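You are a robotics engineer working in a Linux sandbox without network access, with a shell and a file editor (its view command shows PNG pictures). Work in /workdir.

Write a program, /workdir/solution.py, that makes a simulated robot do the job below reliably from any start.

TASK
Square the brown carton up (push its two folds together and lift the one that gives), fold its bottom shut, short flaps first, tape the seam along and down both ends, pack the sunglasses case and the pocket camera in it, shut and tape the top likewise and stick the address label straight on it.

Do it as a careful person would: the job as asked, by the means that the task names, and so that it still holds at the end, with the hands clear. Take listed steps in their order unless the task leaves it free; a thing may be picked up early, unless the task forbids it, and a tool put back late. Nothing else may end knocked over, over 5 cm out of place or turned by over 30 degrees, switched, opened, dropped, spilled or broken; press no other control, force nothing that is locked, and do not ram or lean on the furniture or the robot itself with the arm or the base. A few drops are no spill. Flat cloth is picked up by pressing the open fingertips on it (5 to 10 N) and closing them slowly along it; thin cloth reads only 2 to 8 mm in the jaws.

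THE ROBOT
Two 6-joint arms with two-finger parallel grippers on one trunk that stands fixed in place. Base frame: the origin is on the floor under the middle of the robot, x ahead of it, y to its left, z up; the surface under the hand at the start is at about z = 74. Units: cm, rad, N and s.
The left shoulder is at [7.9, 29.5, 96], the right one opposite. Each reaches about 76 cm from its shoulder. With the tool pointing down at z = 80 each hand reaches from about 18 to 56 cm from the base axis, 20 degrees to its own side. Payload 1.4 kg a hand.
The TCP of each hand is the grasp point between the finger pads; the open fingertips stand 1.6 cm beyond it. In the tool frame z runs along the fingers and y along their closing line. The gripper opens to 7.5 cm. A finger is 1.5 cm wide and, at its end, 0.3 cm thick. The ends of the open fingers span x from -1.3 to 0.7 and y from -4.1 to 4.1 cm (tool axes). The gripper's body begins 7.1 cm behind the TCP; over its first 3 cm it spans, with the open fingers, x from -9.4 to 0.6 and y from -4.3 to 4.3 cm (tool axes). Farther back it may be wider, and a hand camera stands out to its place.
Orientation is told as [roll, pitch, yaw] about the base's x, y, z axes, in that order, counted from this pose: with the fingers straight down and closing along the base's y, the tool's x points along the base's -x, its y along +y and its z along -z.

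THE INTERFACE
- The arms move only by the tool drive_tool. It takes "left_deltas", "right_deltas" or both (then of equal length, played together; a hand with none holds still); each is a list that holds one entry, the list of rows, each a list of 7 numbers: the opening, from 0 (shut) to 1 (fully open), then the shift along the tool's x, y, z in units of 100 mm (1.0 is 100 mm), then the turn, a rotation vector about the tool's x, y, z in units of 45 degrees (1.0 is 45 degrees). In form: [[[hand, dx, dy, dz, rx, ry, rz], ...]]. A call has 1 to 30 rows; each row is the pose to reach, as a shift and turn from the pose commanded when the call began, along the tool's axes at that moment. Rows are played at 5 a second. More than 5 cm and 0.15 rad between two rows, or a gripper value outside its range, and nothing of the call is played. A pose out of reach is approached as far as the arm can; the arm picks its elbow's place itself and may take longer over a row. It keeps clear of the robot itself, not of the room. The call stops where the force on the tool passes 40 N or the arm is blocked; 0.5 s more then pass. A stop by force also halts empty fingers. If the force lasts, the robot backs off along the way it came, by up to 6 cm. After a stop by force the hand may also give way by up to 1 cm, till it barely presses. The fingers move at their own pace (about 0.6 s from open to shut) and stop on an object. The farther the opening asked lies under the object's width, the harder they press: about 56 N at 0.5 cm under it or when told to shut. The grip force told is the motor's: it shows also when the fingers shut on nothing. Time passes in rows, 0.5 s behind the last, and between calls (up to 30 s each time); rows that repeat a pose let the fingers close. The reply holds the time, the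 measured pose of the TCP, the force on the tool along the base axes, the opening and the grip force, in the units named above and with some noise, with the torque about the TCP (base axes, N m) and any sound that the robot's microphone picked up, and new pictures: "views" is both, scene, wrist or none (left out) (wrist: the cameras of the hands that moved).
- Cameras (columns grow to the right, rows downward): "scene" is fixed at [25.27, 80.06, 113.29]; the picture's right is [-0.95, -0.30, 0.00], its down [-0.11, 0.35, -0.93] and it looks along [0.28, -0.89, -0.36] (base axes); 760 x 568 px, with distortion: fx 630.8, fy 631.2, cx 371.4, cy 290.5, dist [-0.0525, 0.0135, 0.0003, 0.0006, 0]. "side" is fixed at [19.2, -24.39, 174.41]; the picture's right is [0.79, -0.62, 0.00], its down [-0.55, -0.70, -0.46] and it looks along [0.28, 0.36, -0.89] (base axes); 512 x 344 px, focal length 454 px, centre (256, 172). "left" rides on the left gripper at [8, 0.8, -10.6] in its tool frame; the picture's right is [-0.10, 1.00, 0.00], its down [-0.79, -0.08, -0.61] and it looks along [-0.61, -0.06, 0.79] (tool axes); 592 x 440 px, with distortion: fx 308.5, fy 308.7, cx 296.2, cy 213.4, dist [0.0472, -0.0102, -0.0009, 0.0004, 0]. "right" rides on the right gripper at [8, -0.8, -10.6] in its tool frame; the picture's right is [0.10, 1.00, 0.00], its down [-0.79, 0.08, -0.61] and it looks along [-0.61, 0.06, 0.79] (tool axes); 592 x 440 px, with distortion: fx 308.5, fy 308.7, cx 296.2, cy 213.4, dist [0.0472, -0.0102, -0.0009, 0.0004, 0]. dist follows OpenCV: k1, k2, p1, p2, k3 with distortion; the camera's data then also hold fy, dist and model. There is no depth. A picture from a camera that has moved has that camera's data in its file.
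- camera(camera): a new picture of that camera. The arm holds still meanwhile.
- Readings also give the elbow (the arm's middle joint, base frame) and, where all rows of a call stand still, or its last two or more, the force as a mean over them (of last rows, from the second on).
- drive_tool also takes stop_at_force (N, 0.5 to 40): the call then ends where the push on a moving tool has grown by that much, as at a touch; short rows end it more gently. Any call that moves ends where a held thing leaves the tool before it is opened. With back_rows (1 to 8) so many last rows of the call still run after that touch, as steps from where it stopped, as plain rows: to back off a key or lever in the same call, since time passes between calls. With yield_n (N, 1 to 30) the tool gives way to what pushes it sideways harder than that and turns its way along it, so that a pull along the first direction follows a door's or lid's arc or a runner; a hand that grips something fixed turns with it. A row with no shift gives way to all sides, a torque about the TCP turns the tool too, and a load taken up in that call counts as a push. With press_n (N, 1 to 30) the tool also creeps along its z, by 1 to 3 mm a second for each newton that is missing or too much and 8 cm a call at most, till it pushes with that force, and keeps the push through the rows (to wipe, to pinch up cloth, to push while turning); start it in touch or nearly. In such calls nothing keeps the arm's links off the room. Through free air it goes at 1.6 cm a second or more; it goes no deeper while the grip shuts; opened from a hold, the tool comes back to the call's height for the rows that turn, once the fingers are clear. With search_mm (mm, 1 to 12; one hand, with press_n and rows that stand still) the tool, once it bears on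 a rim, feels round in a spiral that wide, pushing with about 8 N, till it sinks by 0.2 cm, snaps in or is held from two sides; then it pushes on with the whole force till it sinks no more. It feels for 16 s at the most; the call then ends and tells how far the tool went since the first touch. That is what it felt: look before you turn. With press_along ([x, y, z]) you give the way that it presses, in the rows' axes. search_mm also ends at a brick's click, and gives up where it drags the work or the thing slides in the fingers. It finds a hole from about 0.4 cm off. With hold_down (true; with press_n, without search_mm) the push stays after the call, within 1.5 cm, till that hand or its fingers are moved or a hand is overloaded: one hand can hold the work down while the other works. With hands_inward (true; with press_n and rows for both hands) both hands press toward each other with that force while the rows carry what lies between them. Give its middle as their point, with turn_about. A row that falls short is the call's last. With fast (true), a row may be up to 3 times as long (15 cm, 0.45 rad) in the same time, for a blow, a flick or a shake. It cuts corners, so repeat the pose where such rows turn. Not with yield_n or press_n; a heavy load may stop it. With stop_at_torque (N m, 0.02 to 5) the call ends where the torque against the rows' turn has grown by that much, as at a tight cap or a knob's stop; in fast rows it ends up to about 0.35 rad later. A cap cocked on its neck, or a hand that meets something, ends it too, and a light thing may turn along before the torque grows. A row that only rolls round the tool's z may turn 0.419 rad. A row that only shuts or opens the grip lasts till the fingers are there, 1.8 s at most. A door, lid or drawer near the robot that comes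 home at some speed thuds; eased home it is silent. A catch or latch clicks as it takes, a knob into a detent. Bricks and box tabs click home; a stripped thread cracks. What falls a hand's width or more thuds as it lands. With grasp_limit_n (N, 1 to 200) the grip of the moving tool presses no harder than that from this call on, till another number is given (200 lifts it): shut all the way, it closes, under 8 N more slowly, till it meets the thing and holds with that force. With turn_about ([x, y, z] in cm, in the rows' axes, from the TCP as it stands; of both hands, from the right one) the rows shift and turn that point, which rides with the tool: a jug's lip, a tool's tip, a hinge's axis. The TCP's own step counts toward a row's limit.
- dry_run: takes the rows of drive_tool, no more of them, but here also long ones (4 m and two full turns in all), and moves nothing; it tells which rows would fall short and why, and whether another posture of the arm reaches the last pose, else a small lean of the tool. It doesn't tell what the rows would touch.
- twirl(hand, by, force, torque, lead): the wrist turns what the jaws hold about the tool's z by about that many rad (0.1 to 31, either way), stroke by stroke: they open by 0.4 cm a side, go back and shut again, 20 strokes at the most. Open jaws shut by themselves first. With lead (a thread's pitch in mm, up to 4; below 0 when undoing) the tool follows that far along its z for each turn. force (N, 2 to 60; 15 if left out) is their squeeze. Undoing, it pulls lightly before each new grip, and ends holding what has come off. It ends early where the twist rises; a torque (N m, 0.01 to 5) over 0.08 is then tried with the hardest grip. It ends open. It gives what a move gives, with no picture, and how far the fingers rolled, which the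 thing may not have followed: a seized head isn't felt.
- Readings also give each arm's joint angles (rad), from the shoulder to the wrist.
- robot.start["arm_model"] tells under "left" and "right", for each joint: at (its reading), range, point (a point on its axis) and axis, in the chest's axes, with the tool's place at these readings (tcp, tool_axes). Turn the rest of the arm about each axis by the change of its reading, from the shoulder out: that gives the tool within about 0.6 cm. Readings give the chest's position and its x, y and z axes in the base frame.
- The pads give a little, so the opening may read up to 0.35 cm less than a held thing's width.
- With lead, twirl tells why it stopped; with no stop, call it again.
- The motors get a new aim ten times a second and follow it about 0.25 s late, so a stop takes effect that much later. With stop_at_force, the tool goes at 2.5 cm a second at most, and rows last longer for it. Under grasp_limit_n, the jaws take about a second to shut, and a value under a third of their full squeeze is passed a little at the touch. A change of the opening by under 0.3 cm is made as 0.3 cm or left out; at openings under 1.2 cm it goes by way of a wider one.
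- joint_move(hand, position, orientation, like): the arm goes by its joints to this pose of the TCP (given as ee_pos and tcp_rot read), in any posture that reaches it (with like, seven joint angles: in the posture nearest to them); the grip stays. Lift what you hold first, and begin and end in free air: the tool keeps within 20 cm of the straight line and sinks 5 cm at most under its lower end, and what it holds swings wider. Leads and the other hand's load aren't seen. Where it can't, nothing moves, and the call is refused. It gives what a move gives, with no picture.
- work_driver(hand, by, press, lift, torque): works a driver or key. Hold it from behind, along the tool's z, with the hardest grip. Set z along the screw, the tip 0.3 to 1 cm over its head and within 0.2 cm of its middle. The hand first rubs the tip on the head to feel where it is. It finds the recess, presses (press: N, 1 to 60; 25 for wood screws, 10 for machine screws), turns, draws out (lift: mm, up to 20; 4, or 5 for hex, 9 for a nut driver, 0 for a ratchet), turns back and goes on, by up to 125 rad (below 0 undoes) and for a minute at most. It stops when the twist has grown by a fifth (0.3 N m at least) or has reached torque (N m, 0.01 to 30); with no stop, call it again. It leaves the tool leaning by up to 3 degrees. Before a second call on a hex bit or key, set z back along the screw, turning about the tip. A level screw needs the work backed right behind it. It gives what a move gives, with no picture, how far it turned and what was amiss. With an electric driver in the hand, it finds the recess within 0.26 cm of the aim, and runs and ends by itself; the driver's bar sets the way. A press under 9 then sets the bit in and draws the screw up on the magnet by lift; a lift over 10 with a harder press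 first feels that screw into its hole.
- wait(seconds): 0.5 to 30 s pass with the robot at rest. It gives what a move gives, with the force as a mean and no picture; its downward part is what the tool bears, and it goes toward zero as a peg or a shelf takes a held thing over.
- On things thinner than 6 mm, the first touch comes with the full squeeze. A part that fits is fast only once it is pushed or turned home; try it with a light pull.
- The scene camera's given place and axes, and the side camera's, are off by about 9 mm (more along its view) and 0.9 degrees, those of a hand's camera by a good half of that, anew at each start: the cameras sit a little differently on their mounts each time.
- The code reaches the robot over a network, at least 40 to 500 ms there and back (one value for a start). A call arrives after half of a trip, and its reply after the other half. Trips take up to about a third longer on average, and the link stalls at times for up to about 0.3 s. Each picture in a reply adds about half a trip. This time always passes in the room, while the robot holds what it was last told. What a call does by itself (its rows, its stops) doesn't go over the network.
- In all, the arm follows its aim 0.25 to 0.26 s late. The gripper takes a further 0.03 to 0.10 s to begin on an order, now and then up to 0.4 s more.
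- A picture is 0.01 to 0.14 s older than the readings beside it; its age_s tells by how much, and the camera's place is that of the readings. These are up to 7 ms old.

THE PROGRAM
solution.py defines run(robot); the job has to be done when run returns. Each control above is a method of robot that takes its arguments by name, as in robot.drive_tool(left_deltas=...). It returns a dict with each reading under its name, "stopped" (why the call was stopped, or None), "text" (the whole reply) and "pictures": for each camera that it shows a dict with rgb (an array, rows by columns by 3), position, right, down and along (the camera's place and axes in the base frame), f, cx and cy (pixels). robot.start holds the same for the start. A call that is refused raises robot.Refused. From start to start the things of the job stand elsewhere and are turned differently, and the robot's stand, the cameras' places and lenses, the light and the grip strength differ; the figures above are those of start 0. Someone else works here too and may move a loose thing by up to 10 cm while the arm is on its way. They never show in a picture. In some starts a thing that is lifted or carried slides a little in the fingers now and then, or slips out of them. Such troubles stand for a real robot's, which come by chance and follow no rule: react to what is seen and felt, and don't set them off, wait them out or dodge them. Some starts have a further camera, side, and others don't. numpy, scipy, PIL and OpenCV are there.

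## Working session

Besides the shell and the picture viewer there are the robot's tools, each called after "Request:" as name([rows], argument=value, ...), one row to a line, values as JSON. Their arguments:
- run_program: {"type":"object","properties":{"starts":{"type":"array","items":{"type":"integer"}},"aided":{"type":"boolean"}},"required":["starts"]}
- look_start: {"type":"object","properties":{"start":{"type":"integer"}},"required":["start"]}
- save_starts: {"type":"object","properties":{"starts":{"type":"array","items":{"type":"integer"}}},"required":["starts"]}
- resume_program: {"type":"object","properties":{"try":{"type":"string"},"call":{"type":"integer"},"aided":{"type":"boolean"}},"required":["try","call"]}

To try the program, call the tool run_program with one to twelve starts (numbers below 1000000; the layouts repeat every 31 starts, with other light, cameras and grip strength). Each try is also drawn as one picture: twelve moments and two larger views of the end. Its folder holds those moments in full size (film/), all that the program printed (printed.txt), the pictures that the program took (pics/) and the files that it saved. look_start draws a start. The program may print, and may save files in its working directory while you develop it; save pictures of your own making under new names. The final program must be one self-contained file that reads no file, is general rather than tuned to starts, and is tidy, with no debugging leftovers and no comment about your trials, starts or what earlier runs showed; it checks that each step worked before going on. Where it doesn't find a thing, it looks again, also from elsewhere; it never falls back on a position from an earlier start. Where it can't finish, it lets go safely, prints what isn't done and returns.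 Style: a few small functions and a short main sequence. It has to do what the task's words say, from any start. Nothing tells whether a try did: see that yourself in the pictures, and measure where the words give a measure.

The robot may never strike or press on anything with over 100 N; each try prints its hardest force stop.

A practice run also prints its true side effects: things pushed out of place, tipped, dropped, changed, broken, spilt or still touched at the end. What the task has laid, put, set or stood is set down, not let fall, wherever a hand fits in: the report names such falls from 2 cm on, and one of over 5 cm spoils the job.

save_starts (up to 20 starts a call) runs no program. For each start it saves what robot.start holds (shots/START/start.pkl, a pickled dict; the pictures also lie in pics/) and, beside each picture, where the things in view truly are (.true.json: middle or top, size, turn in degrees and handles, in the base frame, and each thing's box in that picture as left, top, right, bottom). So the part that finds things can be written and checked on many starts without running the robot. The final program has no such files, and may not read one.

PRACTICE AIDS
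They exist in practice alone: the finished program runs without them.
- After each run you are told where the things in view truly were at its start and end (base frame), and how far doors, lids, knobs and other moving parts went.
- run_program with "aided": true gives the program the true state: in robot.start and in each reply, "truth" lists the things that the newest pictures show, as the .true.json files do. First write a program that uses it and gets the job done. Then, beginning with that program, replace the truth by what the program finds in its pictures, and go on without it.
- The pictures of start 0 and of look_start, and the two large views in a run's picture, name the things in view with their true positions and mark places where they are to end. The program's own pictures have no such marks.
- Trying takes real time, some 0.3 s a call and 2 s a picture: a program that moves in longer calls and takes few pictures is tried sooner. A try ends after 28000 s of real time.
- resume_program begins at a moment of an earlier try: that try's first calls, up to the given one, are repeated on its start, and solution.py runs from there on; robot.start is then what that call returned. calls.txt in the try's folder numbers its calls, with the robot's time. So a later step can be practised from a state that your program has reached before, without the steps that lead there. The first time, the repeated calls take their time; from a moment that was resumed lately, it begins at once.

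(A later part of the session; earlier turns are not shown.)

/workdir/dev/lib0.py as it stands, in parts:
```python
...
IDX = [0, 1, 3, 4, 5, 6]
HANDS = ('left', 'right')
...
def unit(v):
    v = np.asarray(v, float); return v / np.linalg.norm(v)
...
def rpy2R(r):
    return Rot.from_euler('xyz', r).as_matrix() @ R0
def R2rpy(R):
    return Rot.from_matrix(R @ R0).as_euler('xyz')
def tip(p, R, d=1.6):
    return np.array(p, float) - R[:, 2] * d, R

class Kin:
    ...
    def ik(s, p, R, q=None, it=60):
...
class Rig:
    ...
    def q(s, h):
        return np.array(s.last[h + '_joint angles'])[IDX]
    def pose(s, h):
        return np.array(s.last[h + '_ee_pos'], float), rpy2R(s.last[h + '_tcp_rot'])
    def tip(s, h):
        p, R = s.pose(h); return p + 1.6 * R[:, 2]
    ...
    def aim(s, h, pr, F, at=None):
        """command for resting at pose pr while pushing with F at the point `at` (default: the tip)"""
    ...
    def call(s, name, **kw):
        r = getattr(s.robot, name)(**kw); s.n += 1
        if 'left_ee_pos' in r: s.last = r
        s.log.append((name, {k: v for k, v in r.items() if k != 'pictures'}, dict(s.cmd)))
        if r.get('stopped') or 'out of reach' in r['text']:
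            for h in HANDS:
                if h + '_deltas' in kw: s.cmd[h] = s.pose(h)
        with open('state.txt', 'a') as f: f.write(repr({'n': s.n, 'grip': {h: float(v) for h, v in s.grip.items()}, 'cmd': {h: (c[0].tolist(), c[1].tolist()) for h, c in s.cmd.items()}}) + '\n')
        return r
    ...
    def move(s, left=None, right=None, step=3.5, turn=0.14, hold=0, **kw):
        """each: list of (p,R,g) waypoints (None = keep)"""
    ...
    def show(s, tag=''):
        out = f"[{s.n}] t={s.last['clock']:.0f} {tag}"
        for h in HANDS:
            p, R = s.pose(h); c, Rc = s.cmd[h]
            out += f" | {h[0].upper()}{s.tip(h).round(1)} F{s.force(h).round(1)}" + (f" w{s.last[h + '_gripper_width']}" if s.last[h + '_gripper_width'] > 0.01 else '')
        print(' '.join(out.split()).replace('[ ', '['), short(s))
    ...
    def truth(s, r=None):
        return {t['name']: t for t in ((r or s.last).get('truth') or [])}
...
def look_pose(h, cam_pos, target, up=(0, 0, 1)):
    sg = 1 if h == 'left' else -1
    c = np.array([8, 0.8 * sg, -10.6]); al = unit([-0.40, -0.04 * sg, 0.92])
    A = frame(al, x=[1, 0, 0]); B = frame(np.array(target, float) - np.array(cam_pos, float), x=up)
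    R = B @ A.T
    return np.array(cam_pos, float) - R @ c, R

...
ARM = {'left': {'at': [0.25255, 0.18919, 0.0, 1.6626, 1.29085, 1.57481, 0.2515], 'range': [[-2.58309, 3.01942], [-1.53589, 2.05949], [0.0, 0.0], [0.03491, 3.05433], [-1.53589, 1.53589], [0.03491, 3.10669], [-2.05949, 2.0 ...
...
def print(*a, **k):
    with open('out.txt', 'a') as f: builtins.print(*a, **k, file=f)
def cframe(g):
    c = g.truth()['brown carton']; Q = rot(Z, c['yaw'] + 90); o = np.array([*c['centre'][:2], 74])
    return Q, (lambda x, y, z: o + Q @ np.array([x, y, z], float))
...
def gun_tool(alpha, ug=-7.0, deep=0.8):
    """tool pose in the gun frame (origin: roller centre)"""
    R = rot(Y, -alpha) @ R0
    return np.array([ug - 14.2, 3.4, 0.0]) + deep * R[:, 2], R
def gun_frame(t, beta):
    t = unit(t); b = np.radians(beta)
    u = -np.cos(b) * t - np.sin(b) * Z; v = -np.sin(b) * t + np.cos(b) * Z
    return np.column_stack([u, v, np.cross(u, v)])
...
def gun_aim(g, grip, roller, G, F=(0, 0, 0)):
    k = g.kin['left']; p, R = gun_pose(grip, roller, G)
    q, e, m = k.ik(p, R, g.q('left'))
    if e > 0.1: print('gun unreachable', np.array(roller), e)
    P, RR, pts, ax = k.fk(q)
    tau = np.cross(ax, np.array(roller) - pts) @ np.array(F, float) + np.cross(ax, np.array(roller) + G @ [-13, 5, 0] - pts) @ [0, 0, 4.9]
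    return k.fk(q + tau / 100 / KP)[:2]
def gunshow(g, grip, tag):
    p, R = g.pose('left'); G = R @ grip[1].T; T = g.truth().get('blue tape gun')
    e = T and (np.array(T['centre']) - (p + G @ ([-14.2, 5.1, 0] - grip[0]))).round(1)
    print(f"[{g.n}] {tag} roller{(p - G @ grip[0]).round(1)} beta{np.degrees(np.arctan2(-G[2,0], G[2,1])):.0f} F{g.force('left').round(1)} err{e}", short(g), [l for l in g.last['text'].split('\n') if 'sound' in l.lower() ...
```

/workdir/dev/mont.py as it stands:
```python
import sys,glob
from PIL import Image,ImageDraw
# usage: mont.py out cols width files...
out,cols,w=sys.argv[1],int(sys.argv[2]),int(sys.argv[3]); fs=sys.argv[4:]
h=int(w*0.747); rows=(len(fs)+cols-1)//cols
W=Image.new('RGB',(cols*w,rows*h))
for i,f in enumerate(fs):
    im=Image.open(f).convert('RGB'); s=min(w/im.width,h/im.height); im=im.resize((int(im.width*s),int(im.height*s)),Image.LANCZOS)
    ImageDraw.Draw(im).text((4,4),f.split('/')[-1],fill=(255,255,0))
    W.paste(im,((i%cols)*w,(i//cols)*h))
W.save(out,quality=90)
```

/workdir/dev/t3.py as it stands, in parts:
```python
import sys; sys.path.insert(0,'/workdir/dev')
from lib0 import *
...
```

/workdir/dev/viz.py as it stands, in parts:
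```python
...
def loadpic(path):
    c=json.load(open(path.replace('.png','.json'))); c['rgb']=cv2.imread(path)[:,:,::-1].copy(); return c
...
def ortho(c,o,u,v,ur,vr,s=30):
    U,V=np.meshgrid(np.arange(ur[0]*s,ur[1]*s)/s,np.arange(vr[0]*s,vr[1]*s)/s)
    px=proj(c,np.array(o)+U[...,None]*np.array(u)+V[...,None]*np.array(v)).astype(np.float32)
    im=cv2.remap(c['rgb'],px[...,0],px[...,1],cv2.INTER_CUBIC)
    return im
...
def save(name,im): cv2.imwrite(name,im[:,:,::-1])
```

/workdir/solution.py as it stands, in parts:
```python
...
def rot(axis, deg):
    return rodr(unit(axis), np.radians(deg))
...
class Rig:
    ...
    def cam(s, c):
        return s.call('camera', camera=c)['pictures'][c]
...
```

View /workdir/tmp/a.jpg

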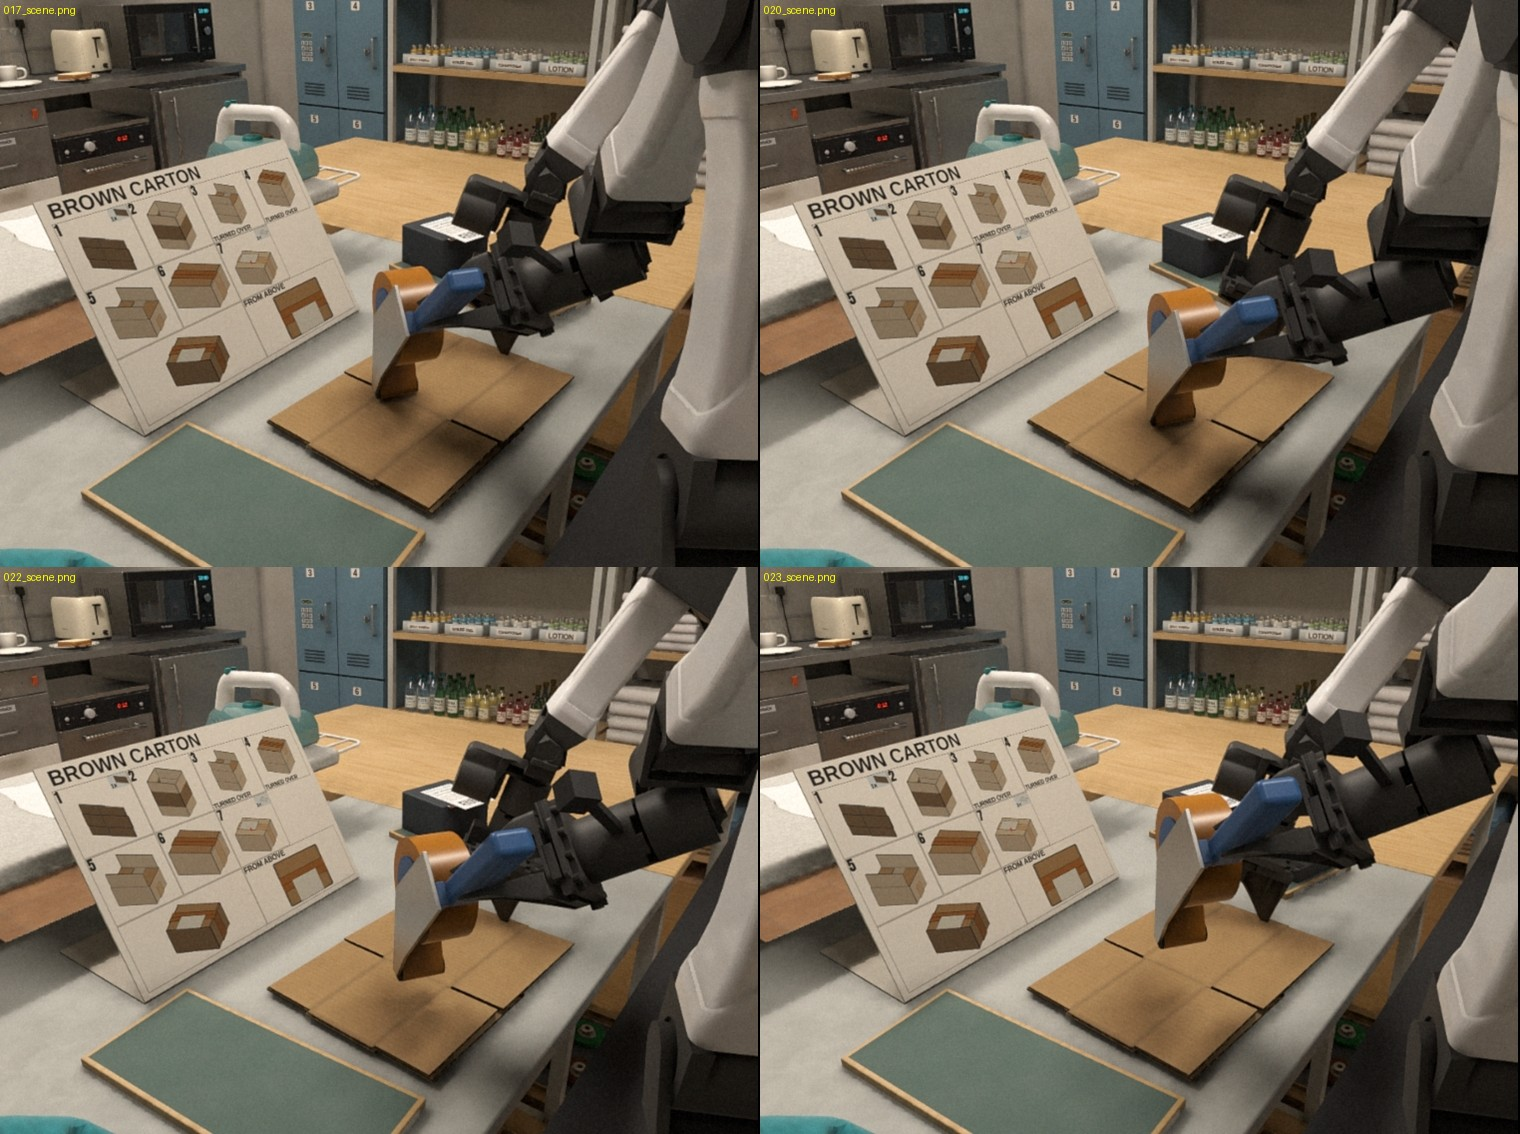

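```bash
cd /workdir; cat > dev/e5.py <<'EOF'
def run(robot):
    g = Rig(robot)
    grip = gun_tool(45)
    t = unit([-0.6, 0.8, 0]); a = np.array([48, 8, 92.0])
    g.move(left=gun_aim(g, grip, a + [-4, 10, 0], gun_frame(t, 30)), right=(g.pose('right')[0] + [-3, -6, 12], None), hold=2, step=2)
    for i, (G, c) in enumerate(((gun_frame(t, 30), [33, -8, 96]), (gun_frame(t, 30), [43, -12, 93]), (rot(Z, -60), [36, -8, 104]), (rot(Z, -90), [38, -4, 106]), (rot(Z, -110), [36, -8, 92]))):
        g.move(left=gun_aim(g, grip, a, G), right=(*look_pose('right', c, a), 1), hold=3, step=3); gunshow(g, grip, 'look')
        g.cam('right')
EOF
dev/mk e5.py 019 19
```

```text
(no output)
```

Request:
resume_program(try="019_start15", call=19, aided=false)

```text
start 15: the program ran to its end; ended at 55 s after 11 calls; force stops 1, the hardest at 40 N; side effects: parcel gun is still touched; picture: runs/020_start15/film.png
truly, at the start (base frame, cm): brown carton middle [42.8, 9.9, 74.2], turned -93.0 degrees; sunglasses case middle [49.8, -32.9, 77.1], turned -105.0 degrees; brown carton inside top [38.3, 10.2, 81.3], turned -93.0 degrees; pocket camera middle [41.8, -30.8, 76.9], turned -105.0 degrees; address label middle [61.2, -35.8, 82.7], turned -105.0 degrees; brown carton left bottom flap middle [34.7, 13.3, 74.8], turned to 0.0 degrees (shut 90.0, open 0.0); brown carton front bottom flap middle [34.1, 10.4, 74.2], turned to 0.0 degrees (shut 90.0, open 0.0); brown carton left wall middle [42.9, 12.9, 74.8], turned to 2.0 degrees (shut 90.0, open 0.0); brown carton back bottom flap middle [33.5, -3.6, 75.1], turned to 0.0 degrees (shut 90.0, open 0.0); brown carton back wall middle [42.1, -4.0, 75.1], turned to 178.0 degrees (shut 90.0, open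 0.0); brown carton right bottom flap middle [33.7, -6.6, 74.4], turned to -0.0 degrees (shut 90.0, open 0.0); brown carton left top flap middle [51.2, 12.5, 74.8], turned to 0.0 degrees (shut 90.0, open 0.0); brown carton right wall middle [41.9, -7.1, 74.4], turned to 2.0 degrees (shut 90.0, open 0.0); brown carton front top flap middle [51.4, 9.5, 74.2], turned to 0.0 degrees (shut 90.0, open 0.0); brown carton back top flap middle [50.7, -4.5, 75.1], turned to 0.0 degrees (shut 90.0, open 0.0); blue tape gun middle [45.5, 31.2, 78.1], turned 4.0 degrees
truly, at the end (base frame, cm): brown carton middle [43.5, 9.3, 74.2], turned -98.0 degrees; sunglasses case middle [49.8, -32.9, 77.1], turned -105.0 degrees; brown carton inside top [39.0, 9.9, 81.4], turned -98.0 degrees; pocket camera middle [41.8, -30.8, 76.9], turned -105.0 degrees; address label middle [61.2, -35.8, 82.7], turned -105.0 degrees; blue tape gun middle [44.5, 18.5, 102.6], turned -65.0 degrees; brown carton back wall middle [41.6, -4.6, 75.1], turned to 178.0 degrees (shut 90.0, open 0.0); brown carton back bottom flap middle [33.0, -3.4, 75.1], turned to 0.0 degrees (shut 90.0, open 0.0); brown carton right bottom flap middle [33.0, -6.4, 74.4], turned to 0.0 degrees (shut 90.0, open 0.0); brown carton back top flap middle [50.1, -5.7, 75.0], turned to 0.4 degrees (shut 90.0, open 0.0); brown carton front bottom flap middle [34.9, 10.5, 74.2], turned to -0.0 degrees (shut 90.0, open 0.0); brown carton left wall middle [43.9, 12.3, 74.8], turned to 2.0 degrees (shut 90.0, open 0.0); brown carton front top flap middle [52.0, 8.1, 74.2], turned to -0.0 degrees (shut 90.0, open 0.0); brown carton left bottom flap middle [35.7, 13.4, 74.8], turned to 0.0 degrees (shut 90.0, open 0.0); brown carton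 left top flap middle [52.0, 11.2, 74.8], turned to 0.1 degrees (shut 90.0, open 0.0); tape gun board middle [46.1, 31.2, 74.6], turned -86.0 degrees
truly, parts that move: brown carton left bottom flap turns from 90 (shut) to 0 (open) degrees: 0 at the start, 0 to 0 on the way, 0 at the end; brown carton front bottom flap turns from 90 (shut) to 0 (open) degrees: 0 at the start, 0 to 0 on the way, -0 at the end; brown carton left wall turns from 90 (shut) to 0 (open) degrees: 2 at the start, 2 to 2 on the way, 2 at the end; brown carton back bottom flap turns from 90 (shut) to 0 (open) degrees: 0 at the start, 0 to 0 on the way, 0 at the end; brown carton back wall turns from 90 (shut) to 0 (open) degrees: 178 at the start, 178 to 178 on the way, 178 at the end; brown carton right bottom flap turns from 90 (shut) to 0 (open) degrees: -0 at the start, -0 to -0 on the way, 0 at the end; brown carton left top flap turns from 90 (shut) to 0 (open) degrees: 0 at the start, 0 to 0.1 on the way, 0.1 at the end; brown carton right wall turns from 90 (shut) to 0 (open) degrees: 2 at the start, 2 to 2 on the way, 2 at the end
```

```bash
cd /workdir; dev/o | cut -c1-300; d=$(ls -d runs/* | tail -1); python3 dev/mont.py tmp/a.jpg 3 592 $(ls $d/pics/*right.png | tail -5)
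```

```text
/workdir/runs/020_start15
STOPPED None ['right hand out of reach, approached as far as the arm can: row 16 (row 16: joint 6 at its end (1 is at the shoulder); short by 1.0 cm and 0.14 rad)']
[21] look roller[47.  10.9 92.1] beta30 F[-0.7  1.3 -4.4] errNone  
STOPPED None ['right hand out of reach, approached as far as the arm can: row 1 (row 1: joint 6 at its end (1 is at the shoulder); short by 1.1 cm and 0.122 rad)']
[23] look roller[47.4 10.2 93.3] beta28 F[-2.3  2.  -4.5] errNone  
STOPPED None ['right hand out of reach, approached as far as the arm can: row 1 (row 1: joint 6 at its end (1 is at the shoulder); short by 0.5 cm and 0.052 rad)']
[25] look roller[47.   9.4 93.2] beta26 F[-1.8  0.3 -5.3] errNone  
STOPPED None ['right hand out of reach, approached as far as the arm can: row 1 (row 1: joint 6 at its end (1 is at the shoulder); short by 0.8 cm and 0.07 rad)']
[27] look roller[46.5  8.6 92.7] beta26 F[-1.6  0.6 -6.2] errNone  
gun unreachable [48.  8. 92.] 13.585666220573243
STOPPED None ['right hand out of reach, approached as far as the arm can: row 1 (row 1: joint 6 at its end (1 is at the shoulder); short by 0.9 cm and 0.105 rad)']
[29] look roller[47.3  7.6 92.6] beta25 F[-2.5  0.2 -6. ] errNone  
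```

View /workdir/tmp/a.jpg

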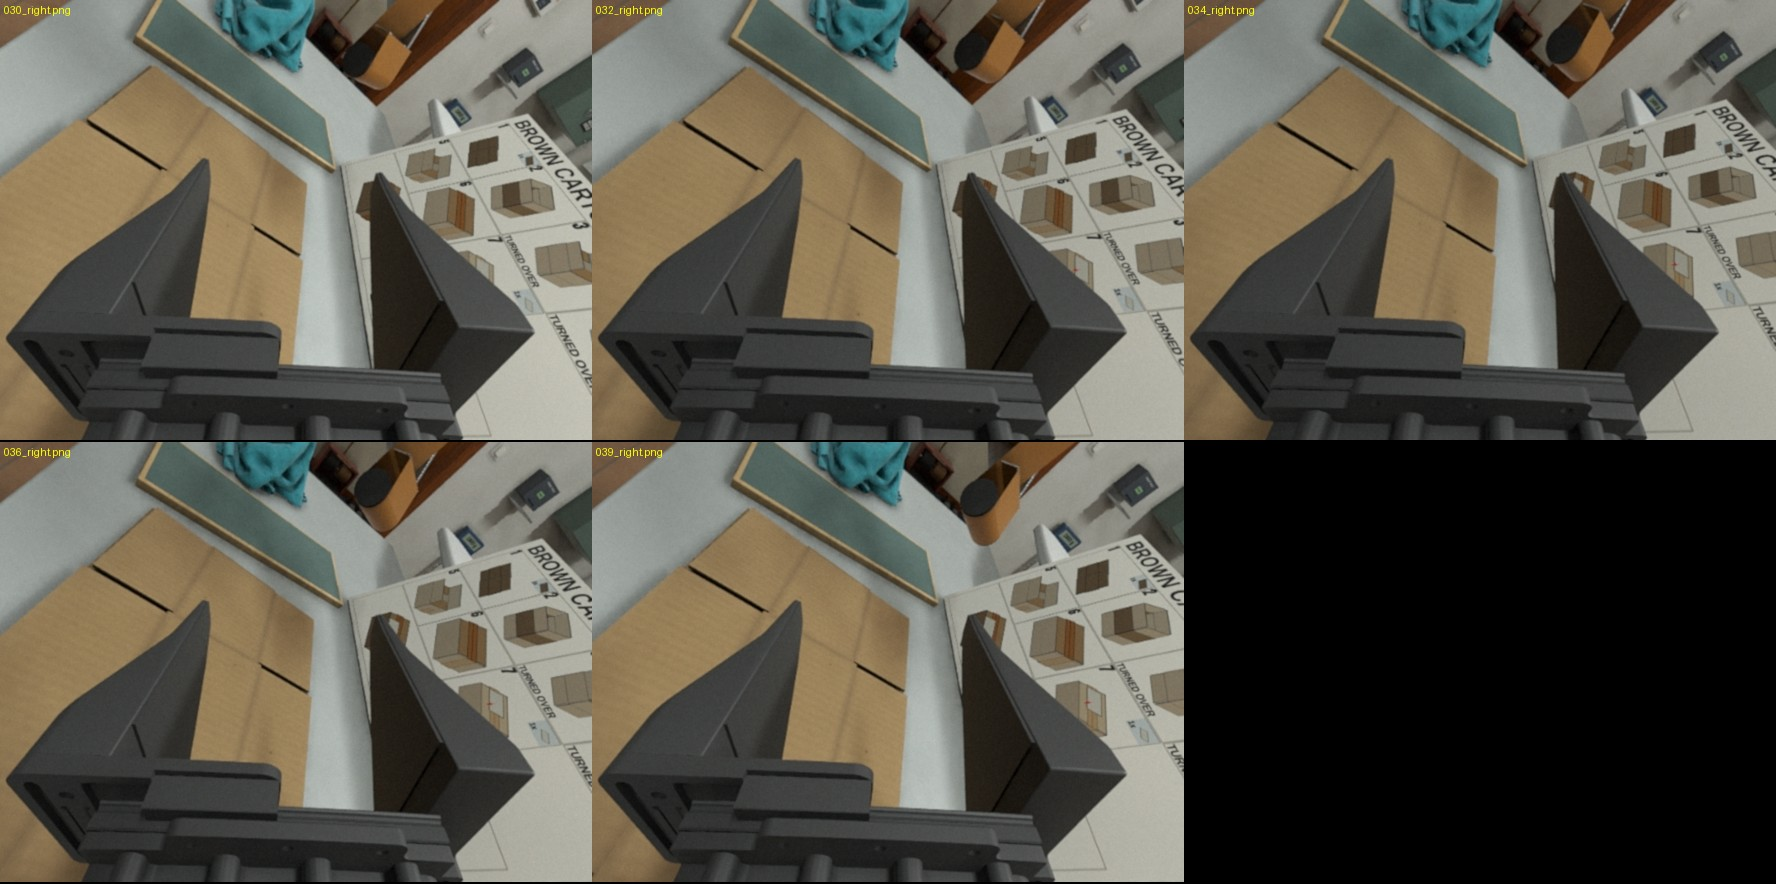

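```bash
cd /workdir; python3 - <<'EOF'
import cv2,numpy as np
ims=[]
for n in ('030','034','039'):
    im=cv2.imread(f'runs/020_start15/pics/{n}_right.png')[0:115,325:465]
    ims.append((255*(cv2.resize(im,None,fx=4,fy=4,interpolation=cv2.INTER_CUBIC)/255.)**0.6).astype('uint8'))
cv2.imwrite('tmp/a.jpg',np.hstack(ims))
EOF
```

```text
(no output)
```

View /workdir/tmp/a.jpg

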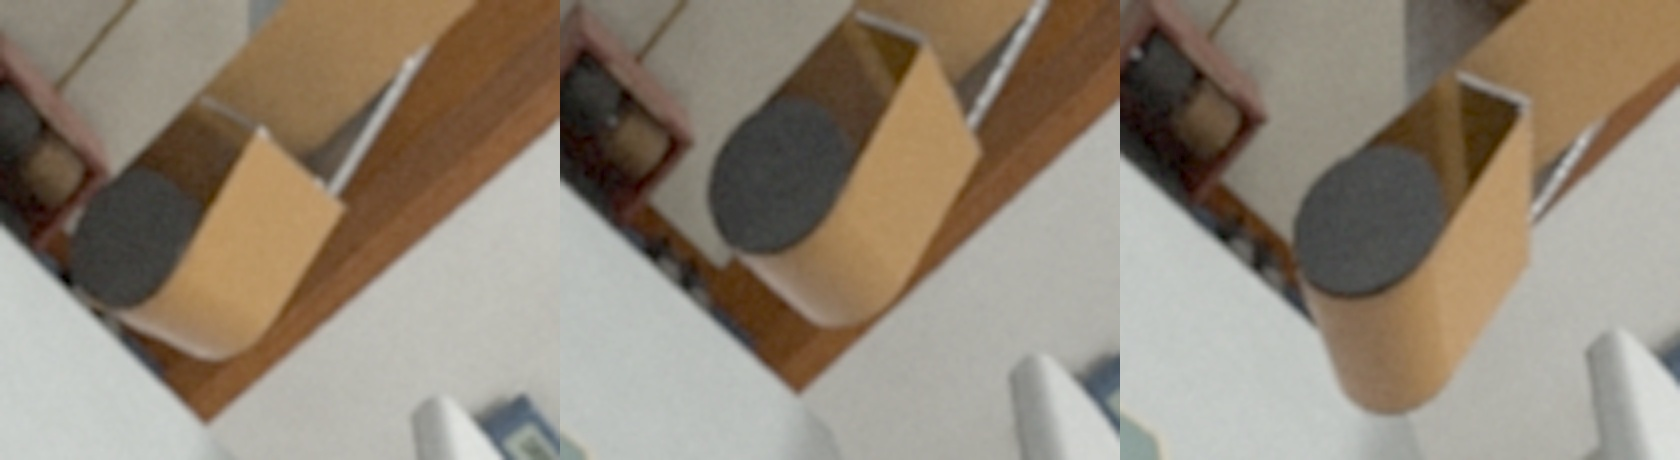

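```bash
cd /workdir; cat > dev/e5.py <<'EOF'
def run(robot):
    g = Rig(robot)
    grip = gun_tool(45)
    t = unit([-0.8, 0.6, 0]); 
    for a, b, F, sg in (([50, 2, 76.4], 45, 16, 1), ([49, 8, 76.4], 78, 10, 1), ([47, 0, 76.4], 20, 10, 1), ([40, 14, 76.4], 45, 10, -1)):
        a = np.array(a); G = gun_frame(t, b)
        g.move(left=gun_aim(g, grip, a + 2 * Z, G), hold=1, step=2)
        g.move(left=gun_aim(g, grip, a, G, -F * Z), hold=4, step=0.7); gunshow(g, grip, f'F{F}')
        g.move(left=[gun_aim(g, grip, a + s * sg * t, G, -F * Z) for s in (3, 6, 9)], hold=2, step=0.5); gunshow(g, grip, f'b{b}')
        g.move(left=gun_aim(g, grip, a + 9 * sg * t + 5 * Z, G), hold=2, step=1, views='scene'); gunshow(g, grip, f'up')
EOF
dev/mk e5.py 019 10
```

```text
(no output)
```

Request:
resume_program(try="019_start15", call=10, aided=true)

```text
start 15: the program ran to its end; ended at 80 s after 16 calls; force stops 1, the hardest at 40 N; side effects: parcel gun is still touched; parcel back is still touched; picture: runs/021_start15/film.png
truly, at the start (base frame, cm): brown carton middle [42.8, 9.9, 74.2], turned -93.0 degrees; sunglasses case middle [49.8, -32.9, 77.1], turned -105.0 degrees; brown carton inside top [38.3, 10.2, 81.3], turned -93.0 degrees; pocket camera middle [41.8, -30.8, 76.9], turned -105.0 degrees; address label middle [61.2, -35.8, 82.7], turned -105.0 degrees; brown carton left bottom flap middle [34.7, 13.3, 74.8], turned to 0.0 degrees (shut 90.0, open 0.0); brown carton front bottom flap middle [34.1, 10.4, 74.2], turned to 0.0 degrees (shut 90.0, open 0.0); brown carton left wall middle [42.9, 12.9, 74.8], turned to 2.0 degrees (shut 90.0, open 0.0); brown carton back bottom flap middle [33.5, -3.6, 75.1], turned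 to 0.0 degrees (shut 90.0, open 0.0); brown carton back wall middle [42.1, -4.0, 75.1], turned to 178.0 degrees (shut 90.0, open 0.0); brown carton right bottom flap middle [33.7, -6.6, 74.4], turned to -0.0 degrees (shut 90.0, open 0.0); brown carton left top flap middle [51.2, 12.5, 74.8], turned to 0.0 degrees (shut 90.0, open 0.0); brown carton right wall middle [41.9, -7.1, 74.4], turned to 2.0 degrees (shut 90.0, open 0.0); brown carton front top flap middle [51.4, 9.5, 74.2], turned to 0.0 degrees (shut 90.0, open 0.0); brown carton back top flap middle [50.7, -4.5, 75.1], turned to 0.0 degrees (shut 90.0, open 0.0); blue tape gun middle [45.5, 31.2, 78.1], turned 4.0 degrees
truly, at the end (base frame, cm): brown carton middle [42.8, 9.9, 74.5], turned -93.0 degrees; sunglasses case middle [49.8, -32.9, 77.1], turned -105.0 degrees; brown carton inside top [38.3, 9.9, 81.7], turned -93.0 degrees; pocket camera middle [41.8, -30.8, 76.9], turned -105.0 degrees; address label middle [61.2, -35.8, 82.7], turned -105.0 degrees; brown carton right wall middle [41.9, -7.1, 74.2], turned to 2.0 degrees (shut 90.0, open 0.0); brown carton right bottom flap middle [33.7, -6.7, 74.2], turned to 0.1 degrees (shut 90.0, open 0.0); brown carton back wall middle [42.1, -4.1, 74.9], turned to 178.0 degrees (shut 90.0, open 0.0); blue tape gun middle [42.8, 11.8, 92.7], turned -34.0 degrees; brown carton back bottom flap middle [33.4, -3.7, 74.9], turned to 0.0 degrees (shut 90.0, open 0.0); brown carton right top flap middle [50.2, -7.5, 74.2], turned to 0.0 degrees (shut 90.0, open 0.0); brown carton back top flap middle [50.7, -4.6, 74.9], turned to 0.4 degrees (shut 90.0, open 0.0); brown carton left bottom flap middle [34.7, 13.3, 75.3], turned to 0.0 degrees (shut 90.0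, open 0.0); brown carton left wall middle [42.9, 12.9, 75.3], turned to 2.0 degrees (shut 90.0, open 0.0); brown carton front bottom flap middle [34.2, 10.3, 74.5], turned to -0.0 degrees (shut 90.0, open 0.0); brown carton left top flap middle [51.2, 12.4, 75.2], turned to 0.4 degrees (shut 90.0, open 0.0)
truly, parts that move: brown carton left bottom flap turns from 90 (shut) to 0 (open) degrees: 0 at the start, 0 to 0 on the way, 0 at the end; brown carton front bottom flap turns from 90 (shut) to 0 (open) degrees: 0 at the start, 0 to 0 on the way, -0 at the end; brown carton left wall turns from 90 (shut) to 0 (open) degrees: 2 at the start, 2 to 2 on the way, 2 at the end; brown carton back bottom flap turns from 90 (shut) to 0 (open) degrees: 0 at the start, 0 to 0 on the way, 0 at the end; brown carton back wall turns from 90 (shut) to 0 (open) degrees: 178 at the start, 178 to 178 on the way, 178 at the end; brown carton right bottom flap turns from 90 (shut) to 0 (open) degrees: -0 at the start, -0 to 0.1 on the way, 0.1 at the end; brown carton left top flap turns from 90 (shut) to 0 (open) degrees: 0 at the start, 0 to 0.5 on the way, 0.4 at the end; brown carton right wall turns from 90 (shut) to 0 (open) degrees: 2 at the start, 2 to 2 on the way, 2 at the end
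```

```bash
cd /workdir; dev/o | cut -c1-200; d=$(ls -d runs/* | tail -1); python3 - <<EOF
import cv2,glob,numpy as np
fs=sorted(glob.glob('$d/pics/*scene.png'))[-4:]
ims=[cv2.imread(f)[250:540,240:620] for f in fs]
cv2.imwrite('tmp/a.jpg',np.hstack(ims))
EOF
```

```text
/workdir/runs/021_start15
[12] F16 roller[48.8  2.5 75.5] beta48 F[-1.4  0.8 12.3] err[0.4 0.1 0.5] C[42.8, 9.9, 74.5] yaw-93.0 tilt2 lw=2 
[13] b45 roller[42.2  6.8 75.4] beta46 F[ 1.8 -1.   8.3] err[0.5 0.2 0.5] C[42.8, 9.9, 74.5] yaw-93.0 tilt2 lw=2 
[14] up roller[42.7  7.3 81.2] beta45 F[-0.9 -0.3 -4.9] err[ 0.   0.1 -0.1] C[42.8, 9.9, 74.5] yaw-93.0 tilt2 lw=2 
[16] F10 roller[48.4  7.8 76.7] beta79 F[-0.3 -1.1  7.4] err[ 0.1  0.1 -0.1] C[42.8, 9.9, 74.5] yaw-93.0 tilt2 lw=2 
[17] b78 roller[43.2 12.  76.6] beta75 F[ 1.2 -1.7  5.4] err[ 0.3  0.3 -0. ] C[42.8, 9.9, 74.5] yaw-93.0 tilt2 lw=2 
[18] up roller[41.8 13.5 81.2] beta78 F[ 0.1 -0.1 -4.7] err[ 0.   0.2 -0.3] C[42.8, 9.9, 74.5] yaw-93.0 tilt2 lw=2 
STOPPED None ["left hand out of reach, approached as far as the arm can: row 9 (row 9: the arm would meet the robot's body; short by 0.8 cm and 0.052 rad)"]
[20] F10 roller[46.3  0.2 75.8] beta22 F[ 0.7 -0.1  3.5] err[0.2 0.4 0.2] C[42.8, 9.9, 74.5] yaw-93.0 tilt2 lw=2 
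STOPPED None ["left hand out of reach, approached as far as the arm can: row 1 (row 1: the arm would meet the robot's body; short by 0.5 cm and 0.017 rad)"]
[21] b20 roller[46.3  0.2 75.8] beta22 F[-0.6  0.   3.6] err[0.2 0.4 0.2] C[42.8, 9.9, 74.5] yaw-93.0 tilt2 lw=2 
[22] up roller[38.5  6.2 78.2] beta29 F[ 0.3 -0.4 -4.9] err[ 0.2  0.4 -0.2] C[42.8, 9.9, 74.5] yaw-93.0 tilt2 lw=2 
[24] F10 roller[39.4 15.5 75.9] beta52 F[-1.9  0.4  9.4] err[0.2 0.1 0.4] C[42.8, 9.9, 74.5] yaw-93.0 tilt2 lw=2 
[25] b45 roller[47.5 11.4 75.9] beta50 F[-1.4  1.5  9.5] err[0.3 0.2 0.4] C[42.8, 9.9, 74.5] yaw-93.0 tilt2 lw=2 
[26] up roller[46.7  9.4 78.4] beta53 F[-0.4  1.4 -4.8] err[ 0.2  0.3 -0. ] C[42.8, 9.9, 74.5] yaw-93.0 tilt2 lw=2 
```

View /workdir/tmp/a.jpg

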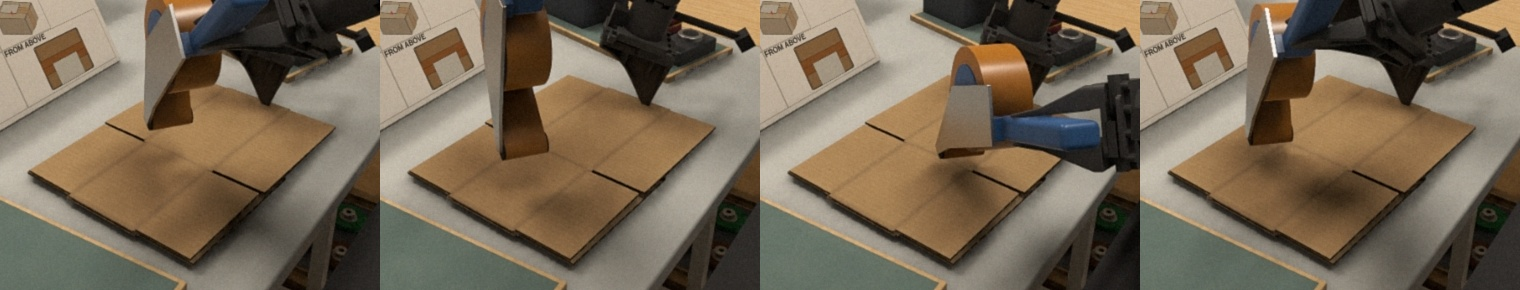

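```bash
cd /workdir
cat > dev/t4.py <<'EOF'
import sys; sys.path.insert(0,'/workdir/dev')
from viz import *
ims=[];s=2.6
for n in range(31):
    c=loadpic(f'shots/{n}/pics/000_side.png')
    im=ortho(c,[0,0,74],-Y,-X,(-65,55),(-88,-12),s)[:197,:312].copy()
    for x,y in ((40,0),(6+20,30),(6+20,-30)):
        cv2.drawMarker(im,(int((65-y)*s),int((88-x)*s)),(255,0,0),0,8)
    cv2.putText(im,str(n),(3,14),0,0.5,(255,255,0),2)
    ims.append(im)
ims+= [ims[0]*0]*5
save('tmp/a.jpg',np.vstack([np.hstack(ims[i*6:i*6+6]) for i in range(6)]))
EOF
python3 dev/t4.py
```

```text
(no output)
```

View /workdir/tmp/a.jpg

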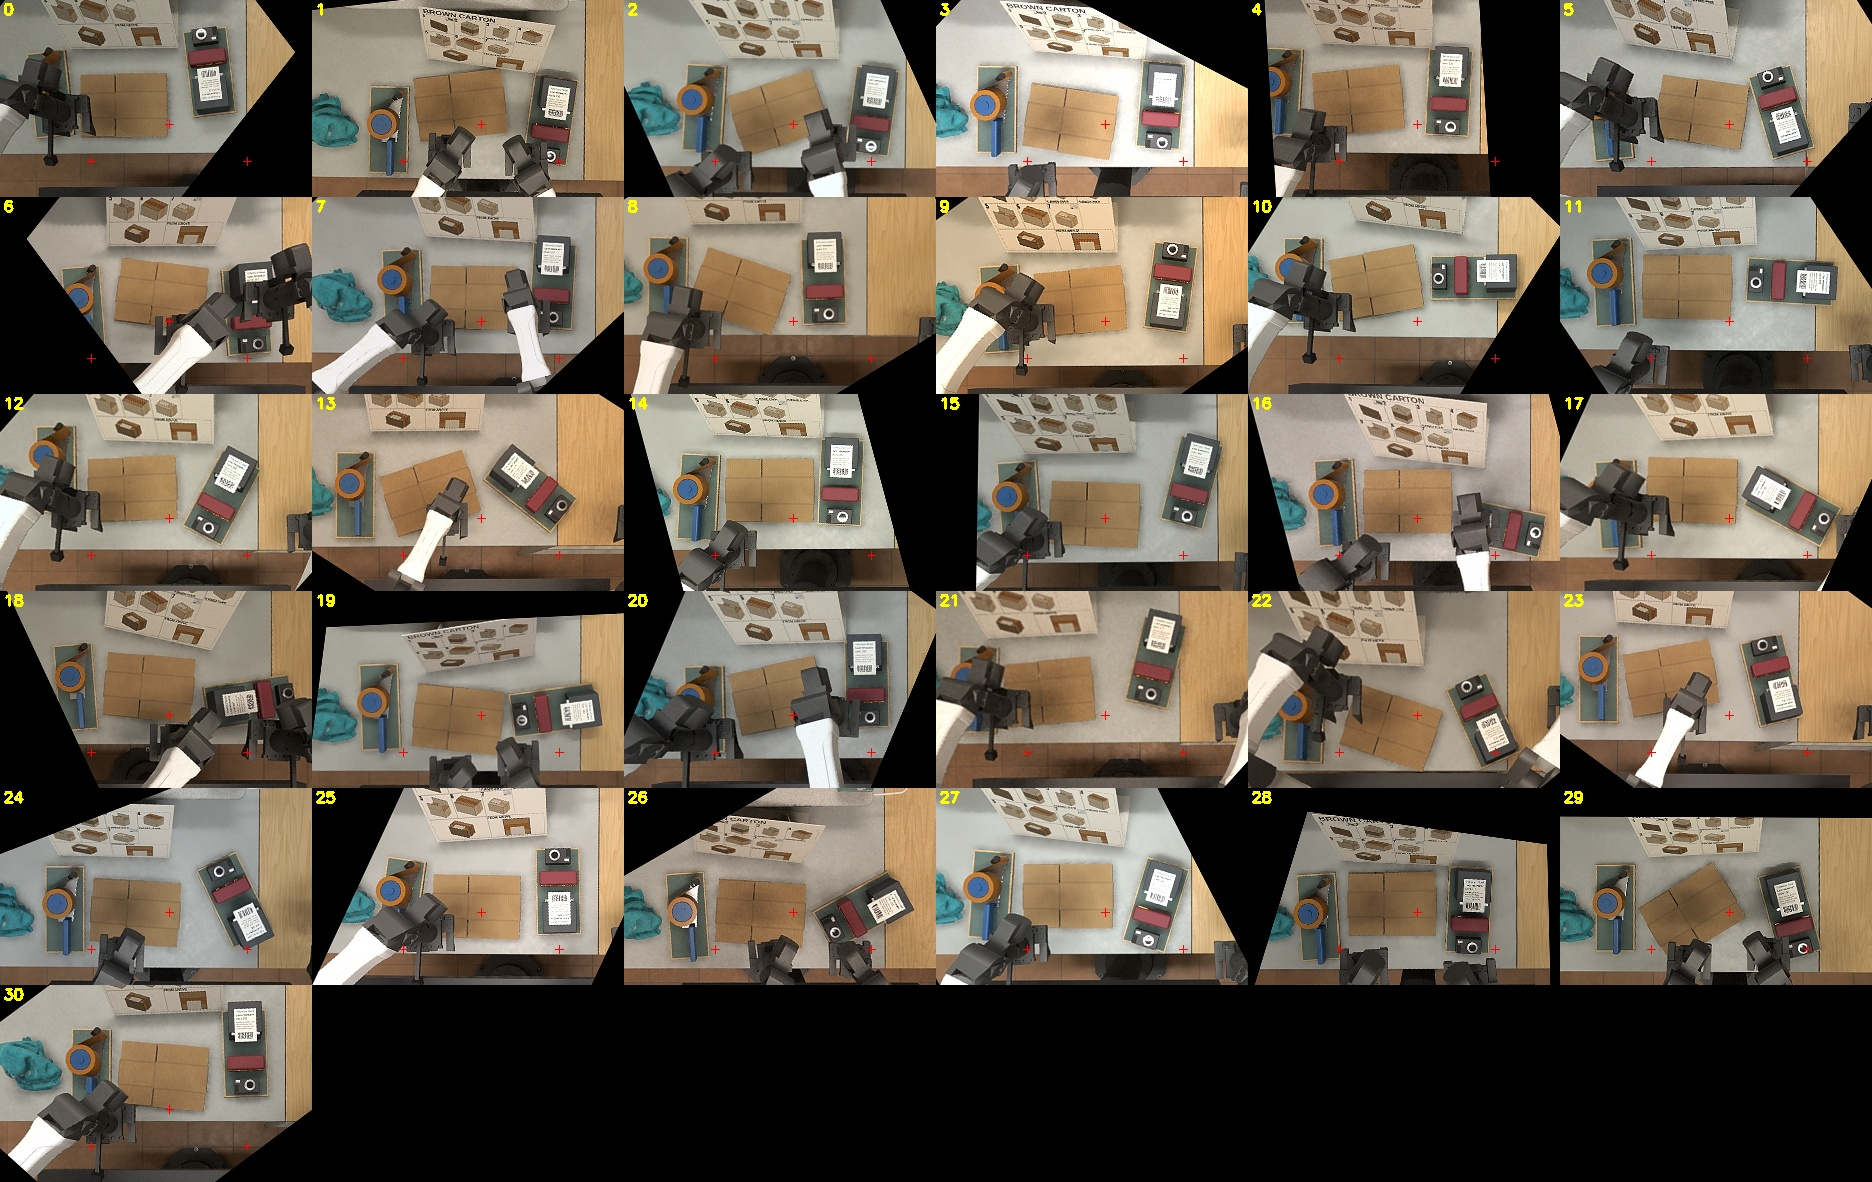

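```bash
cd /workdir
python3 - <<'EOF'
s=open('dev/lib0.py').read()
s=s.replace("""        with open('state.txt', 'a')""","""        with open('replies.pkl', 'ab') as f: pickle.dump((s.n, {k: v for k, v in r.items() if k != 'pictures'}), f)
        with open('state.txt', 'a')""")
open('dev/lib0.py','w').write(s)
EOF
cat > dev/dry <<'EOF'
#!/usr/bin/env python3
# offline reach check of solution.py: dry [run_prefix call | sN]
import sys,os,glob,pickle,builtins,json
import numpy as np
os.makedirs('/workdir/tmp/dry',exist_ok=True); os.chdir('/workdir/tmp/dry')
M={}; exec(open('/workdir/solution.py').read(),M); M['print']=lambda *a,**k: None
globals().update({k:M[k] for k in ('Kin','ARM','rpy2R','R2rpy','Rot','HANDS','IDX')})
start=None
if sys.argv[1][0]=='s':
    start=pickle.load(open(f'/workdir/shots/{sys.argv[1][1:]}/start.pkl','rb')); T={}
    for f in glob.glob(f'/workdir/shots/{sys.argv[1][1:]}/pics/*.true.json'):
        d=json.load(open(f))
        for t in (d if isinstance(d,list) else d.get('things',d)): T[t['name']]=t
    start['truth']=list(T.values())
else:
    f=open(sorted(glob.glob(f'/workdir/runs/{sys.argv[1]}*'))[-1]+'/replies.pkl','rb')
    while start is None:
        n,r=pickle.load(f)
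        if n==int(sys.argv[2]): start=r
class Mock:
    def __init__(s):
        s.start=start; s.r=dict(start); s.n=0
        s.K={h:Kin(ARM[h],np.array([0,0,96.])) for h in HANDS}
        s.q={h:np.array(start[h+'_joint angles'])[IDX] for h in HANDS}
        s.c={h:(np.array(start[h+'_ee_pos']),rpy2R(start[h+'_tcp_rot'])) for h in HANDS}
        if M.get('RESUME'): s.c={h:(np.array(c[0]),np.array(c[1])) for h,c in M['RESUME']['cmd'].items()}; s.n=M['RESUME']['n']
    def drive_tool(s,**kw):
        s.n+=1
        for h in HANDS:
            if h+'_deltas' not in kw: continue
            p0,R0=s.c[h]; worst=(0,); mm=9
            for row in kw[h+'_deltas'][0]:
                p=p0+R0@np.array(row[1:4])*10; R=R0@Rot.from_rotvec(np.array(row[4:])*np.pi/4).as_matrix()
                s.q[h],e,m=s.K[h].ik(p,R,s.q[h]); mm=min(m,mm)
                if e>worst[0]: worst=(round(e,2),p.round(1),s.q[h].round(2))
            s.c[h]=(p,R)
            if worst[0]>0.1: print('call',s.n,h,'UNREACHABLE',*worst)
            s.r[h+'_ee_pos']=list(p); s.r[h+'_tcp_rot']=list(R2rpy(R)); s.r[h+'_joint angles']=list(np.insert(s.q[h],2,0))
        s.r.update(stopped=None,text='',pictures={}); return dict(s.r)
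    def wait(s,**kw): s.n+=1; return dict(s.r,stopped=None,text='')
    def camera(s,camera): s.n+=1; return dict(s.r,stopped=None,text='',pictures={camera:None})
m=Mock(); M['run'](m); print('dry done',m.n)
EOF
chmod +x dev/dry
cat > dev/e6.py <<'EOF'
def run(robot):
    g = Rig(robot)
    yl, yr = 10, -24; h = 0.5
    Q, W = cframe(g)
    RL = Q @ rot(X, -20) @ R0; RR = Q @ rot(X, 30) @ R0
    g.move(left=(*tip(W(0, yl + 1.0, 4), RL), 0), right=(*tip(W(0, yr - 1.5, 4), RR), 0), hold=2)
    g.move(left=tip(W(0, yl + 1.0, -0.3), RL), right=tip(W(0, yr - 1.5, -0.3), RR), hold=2, step=1); g.show()
    z0 = g.tip('right')[2]; zc = z0 + h - 74 + 0.2
    for i in range(3):
        g.move(left=tip(W(0, yl + 1.0, 0.0), RL), right=tip(W(0, yr - 0.8, zc), RR), hold=2, step=1)
        zc += 0.7 * (z0 + h - g.tip('right')[2])
    g.move(left=tip(W(0, yl - 0.6, 0.0), RL), right=tip(W(0, yr + 0.6, zc), RR), hold=2, step=0.3); g.show(f'h{h} z0={z0}')
    pl, pr = g.tip('left'), g.tip('right')
    for F, dz in ((7, 0), (8, 2.5), (13, 2.5), (15, 2.5)):
        d = unit(pr + dz * Z - pl)
        g.move(left=g.aim('left', tip(pl, RL), F * d - 2 * Z), right=g.aim('right', tip(pr + dz * Z, RR), -F * d), hold=2, step=0.4); g.show(f'F{F}')
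    for a, F, s in ((18, 13, 0), (26, 11, 0), (35, 8, 0), (50, 6, 3), (70, 4, 7), (85, 3, 11)):
        t = np.radians(a); o = Q @ [0, -s, 0]; p = pr + o + Q @ [0, 13.3 - 13.3 * np.cos(t), 13.3 * np.sin(t) - 0.5]
        d = unit(p - pl - o)
        g.move(left=g.aim('left', tip(pl + o, RL), F * d * [1, 1, 0] - 2 * Z), right=g.aim('right', tip(p, RR), -F * d), hold=1, step=0.6); g.show(f'a{a}')
    pl = pl + o
    RL = Q @ rot(X, -50) @ R0
    g.move(left=g.aim('left', tip(pl, RL), -2 * Y - 2 * Z), hold=1); g.show('lean')
    for a in (100, 112, 125, 135):
        Q, W = cframe(g)
        t = np.radians(a); p = W(0, -10 - 12.5 * np.cos(t) - 0.3 * np.sin(t), 0.35 + 12.5 * np.sin(t) - 0.3 * np.cos(t))
        n = Q @ [0, np.sin(t), np.cos(t)]
        g.move(left=g.aim('left', tip(pl, RL), -3 * Y - 2 * Z), right=g.aim('right', tip(p, RR), 4 * n), hold=2, step=1); g.show(f'a{a}')
    for a in (120, 105, 90, 75, 60):
        t = np.radians(a); p = W(0, -10 - 12.5 * np.cos(t) - 0.6 * np.sin(t), 0.35 + 12.5 * np.sin(t) - 0.6 * np.cos(t))
        g.move(right=tip(p, RR), hold=2, step=1.5); g.show(f'a{a}')
    g.call('wait', seconds=5); g.show()
EOF
dev/mk e6.py; dev/dry s15
```

```text
dry done 27
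```

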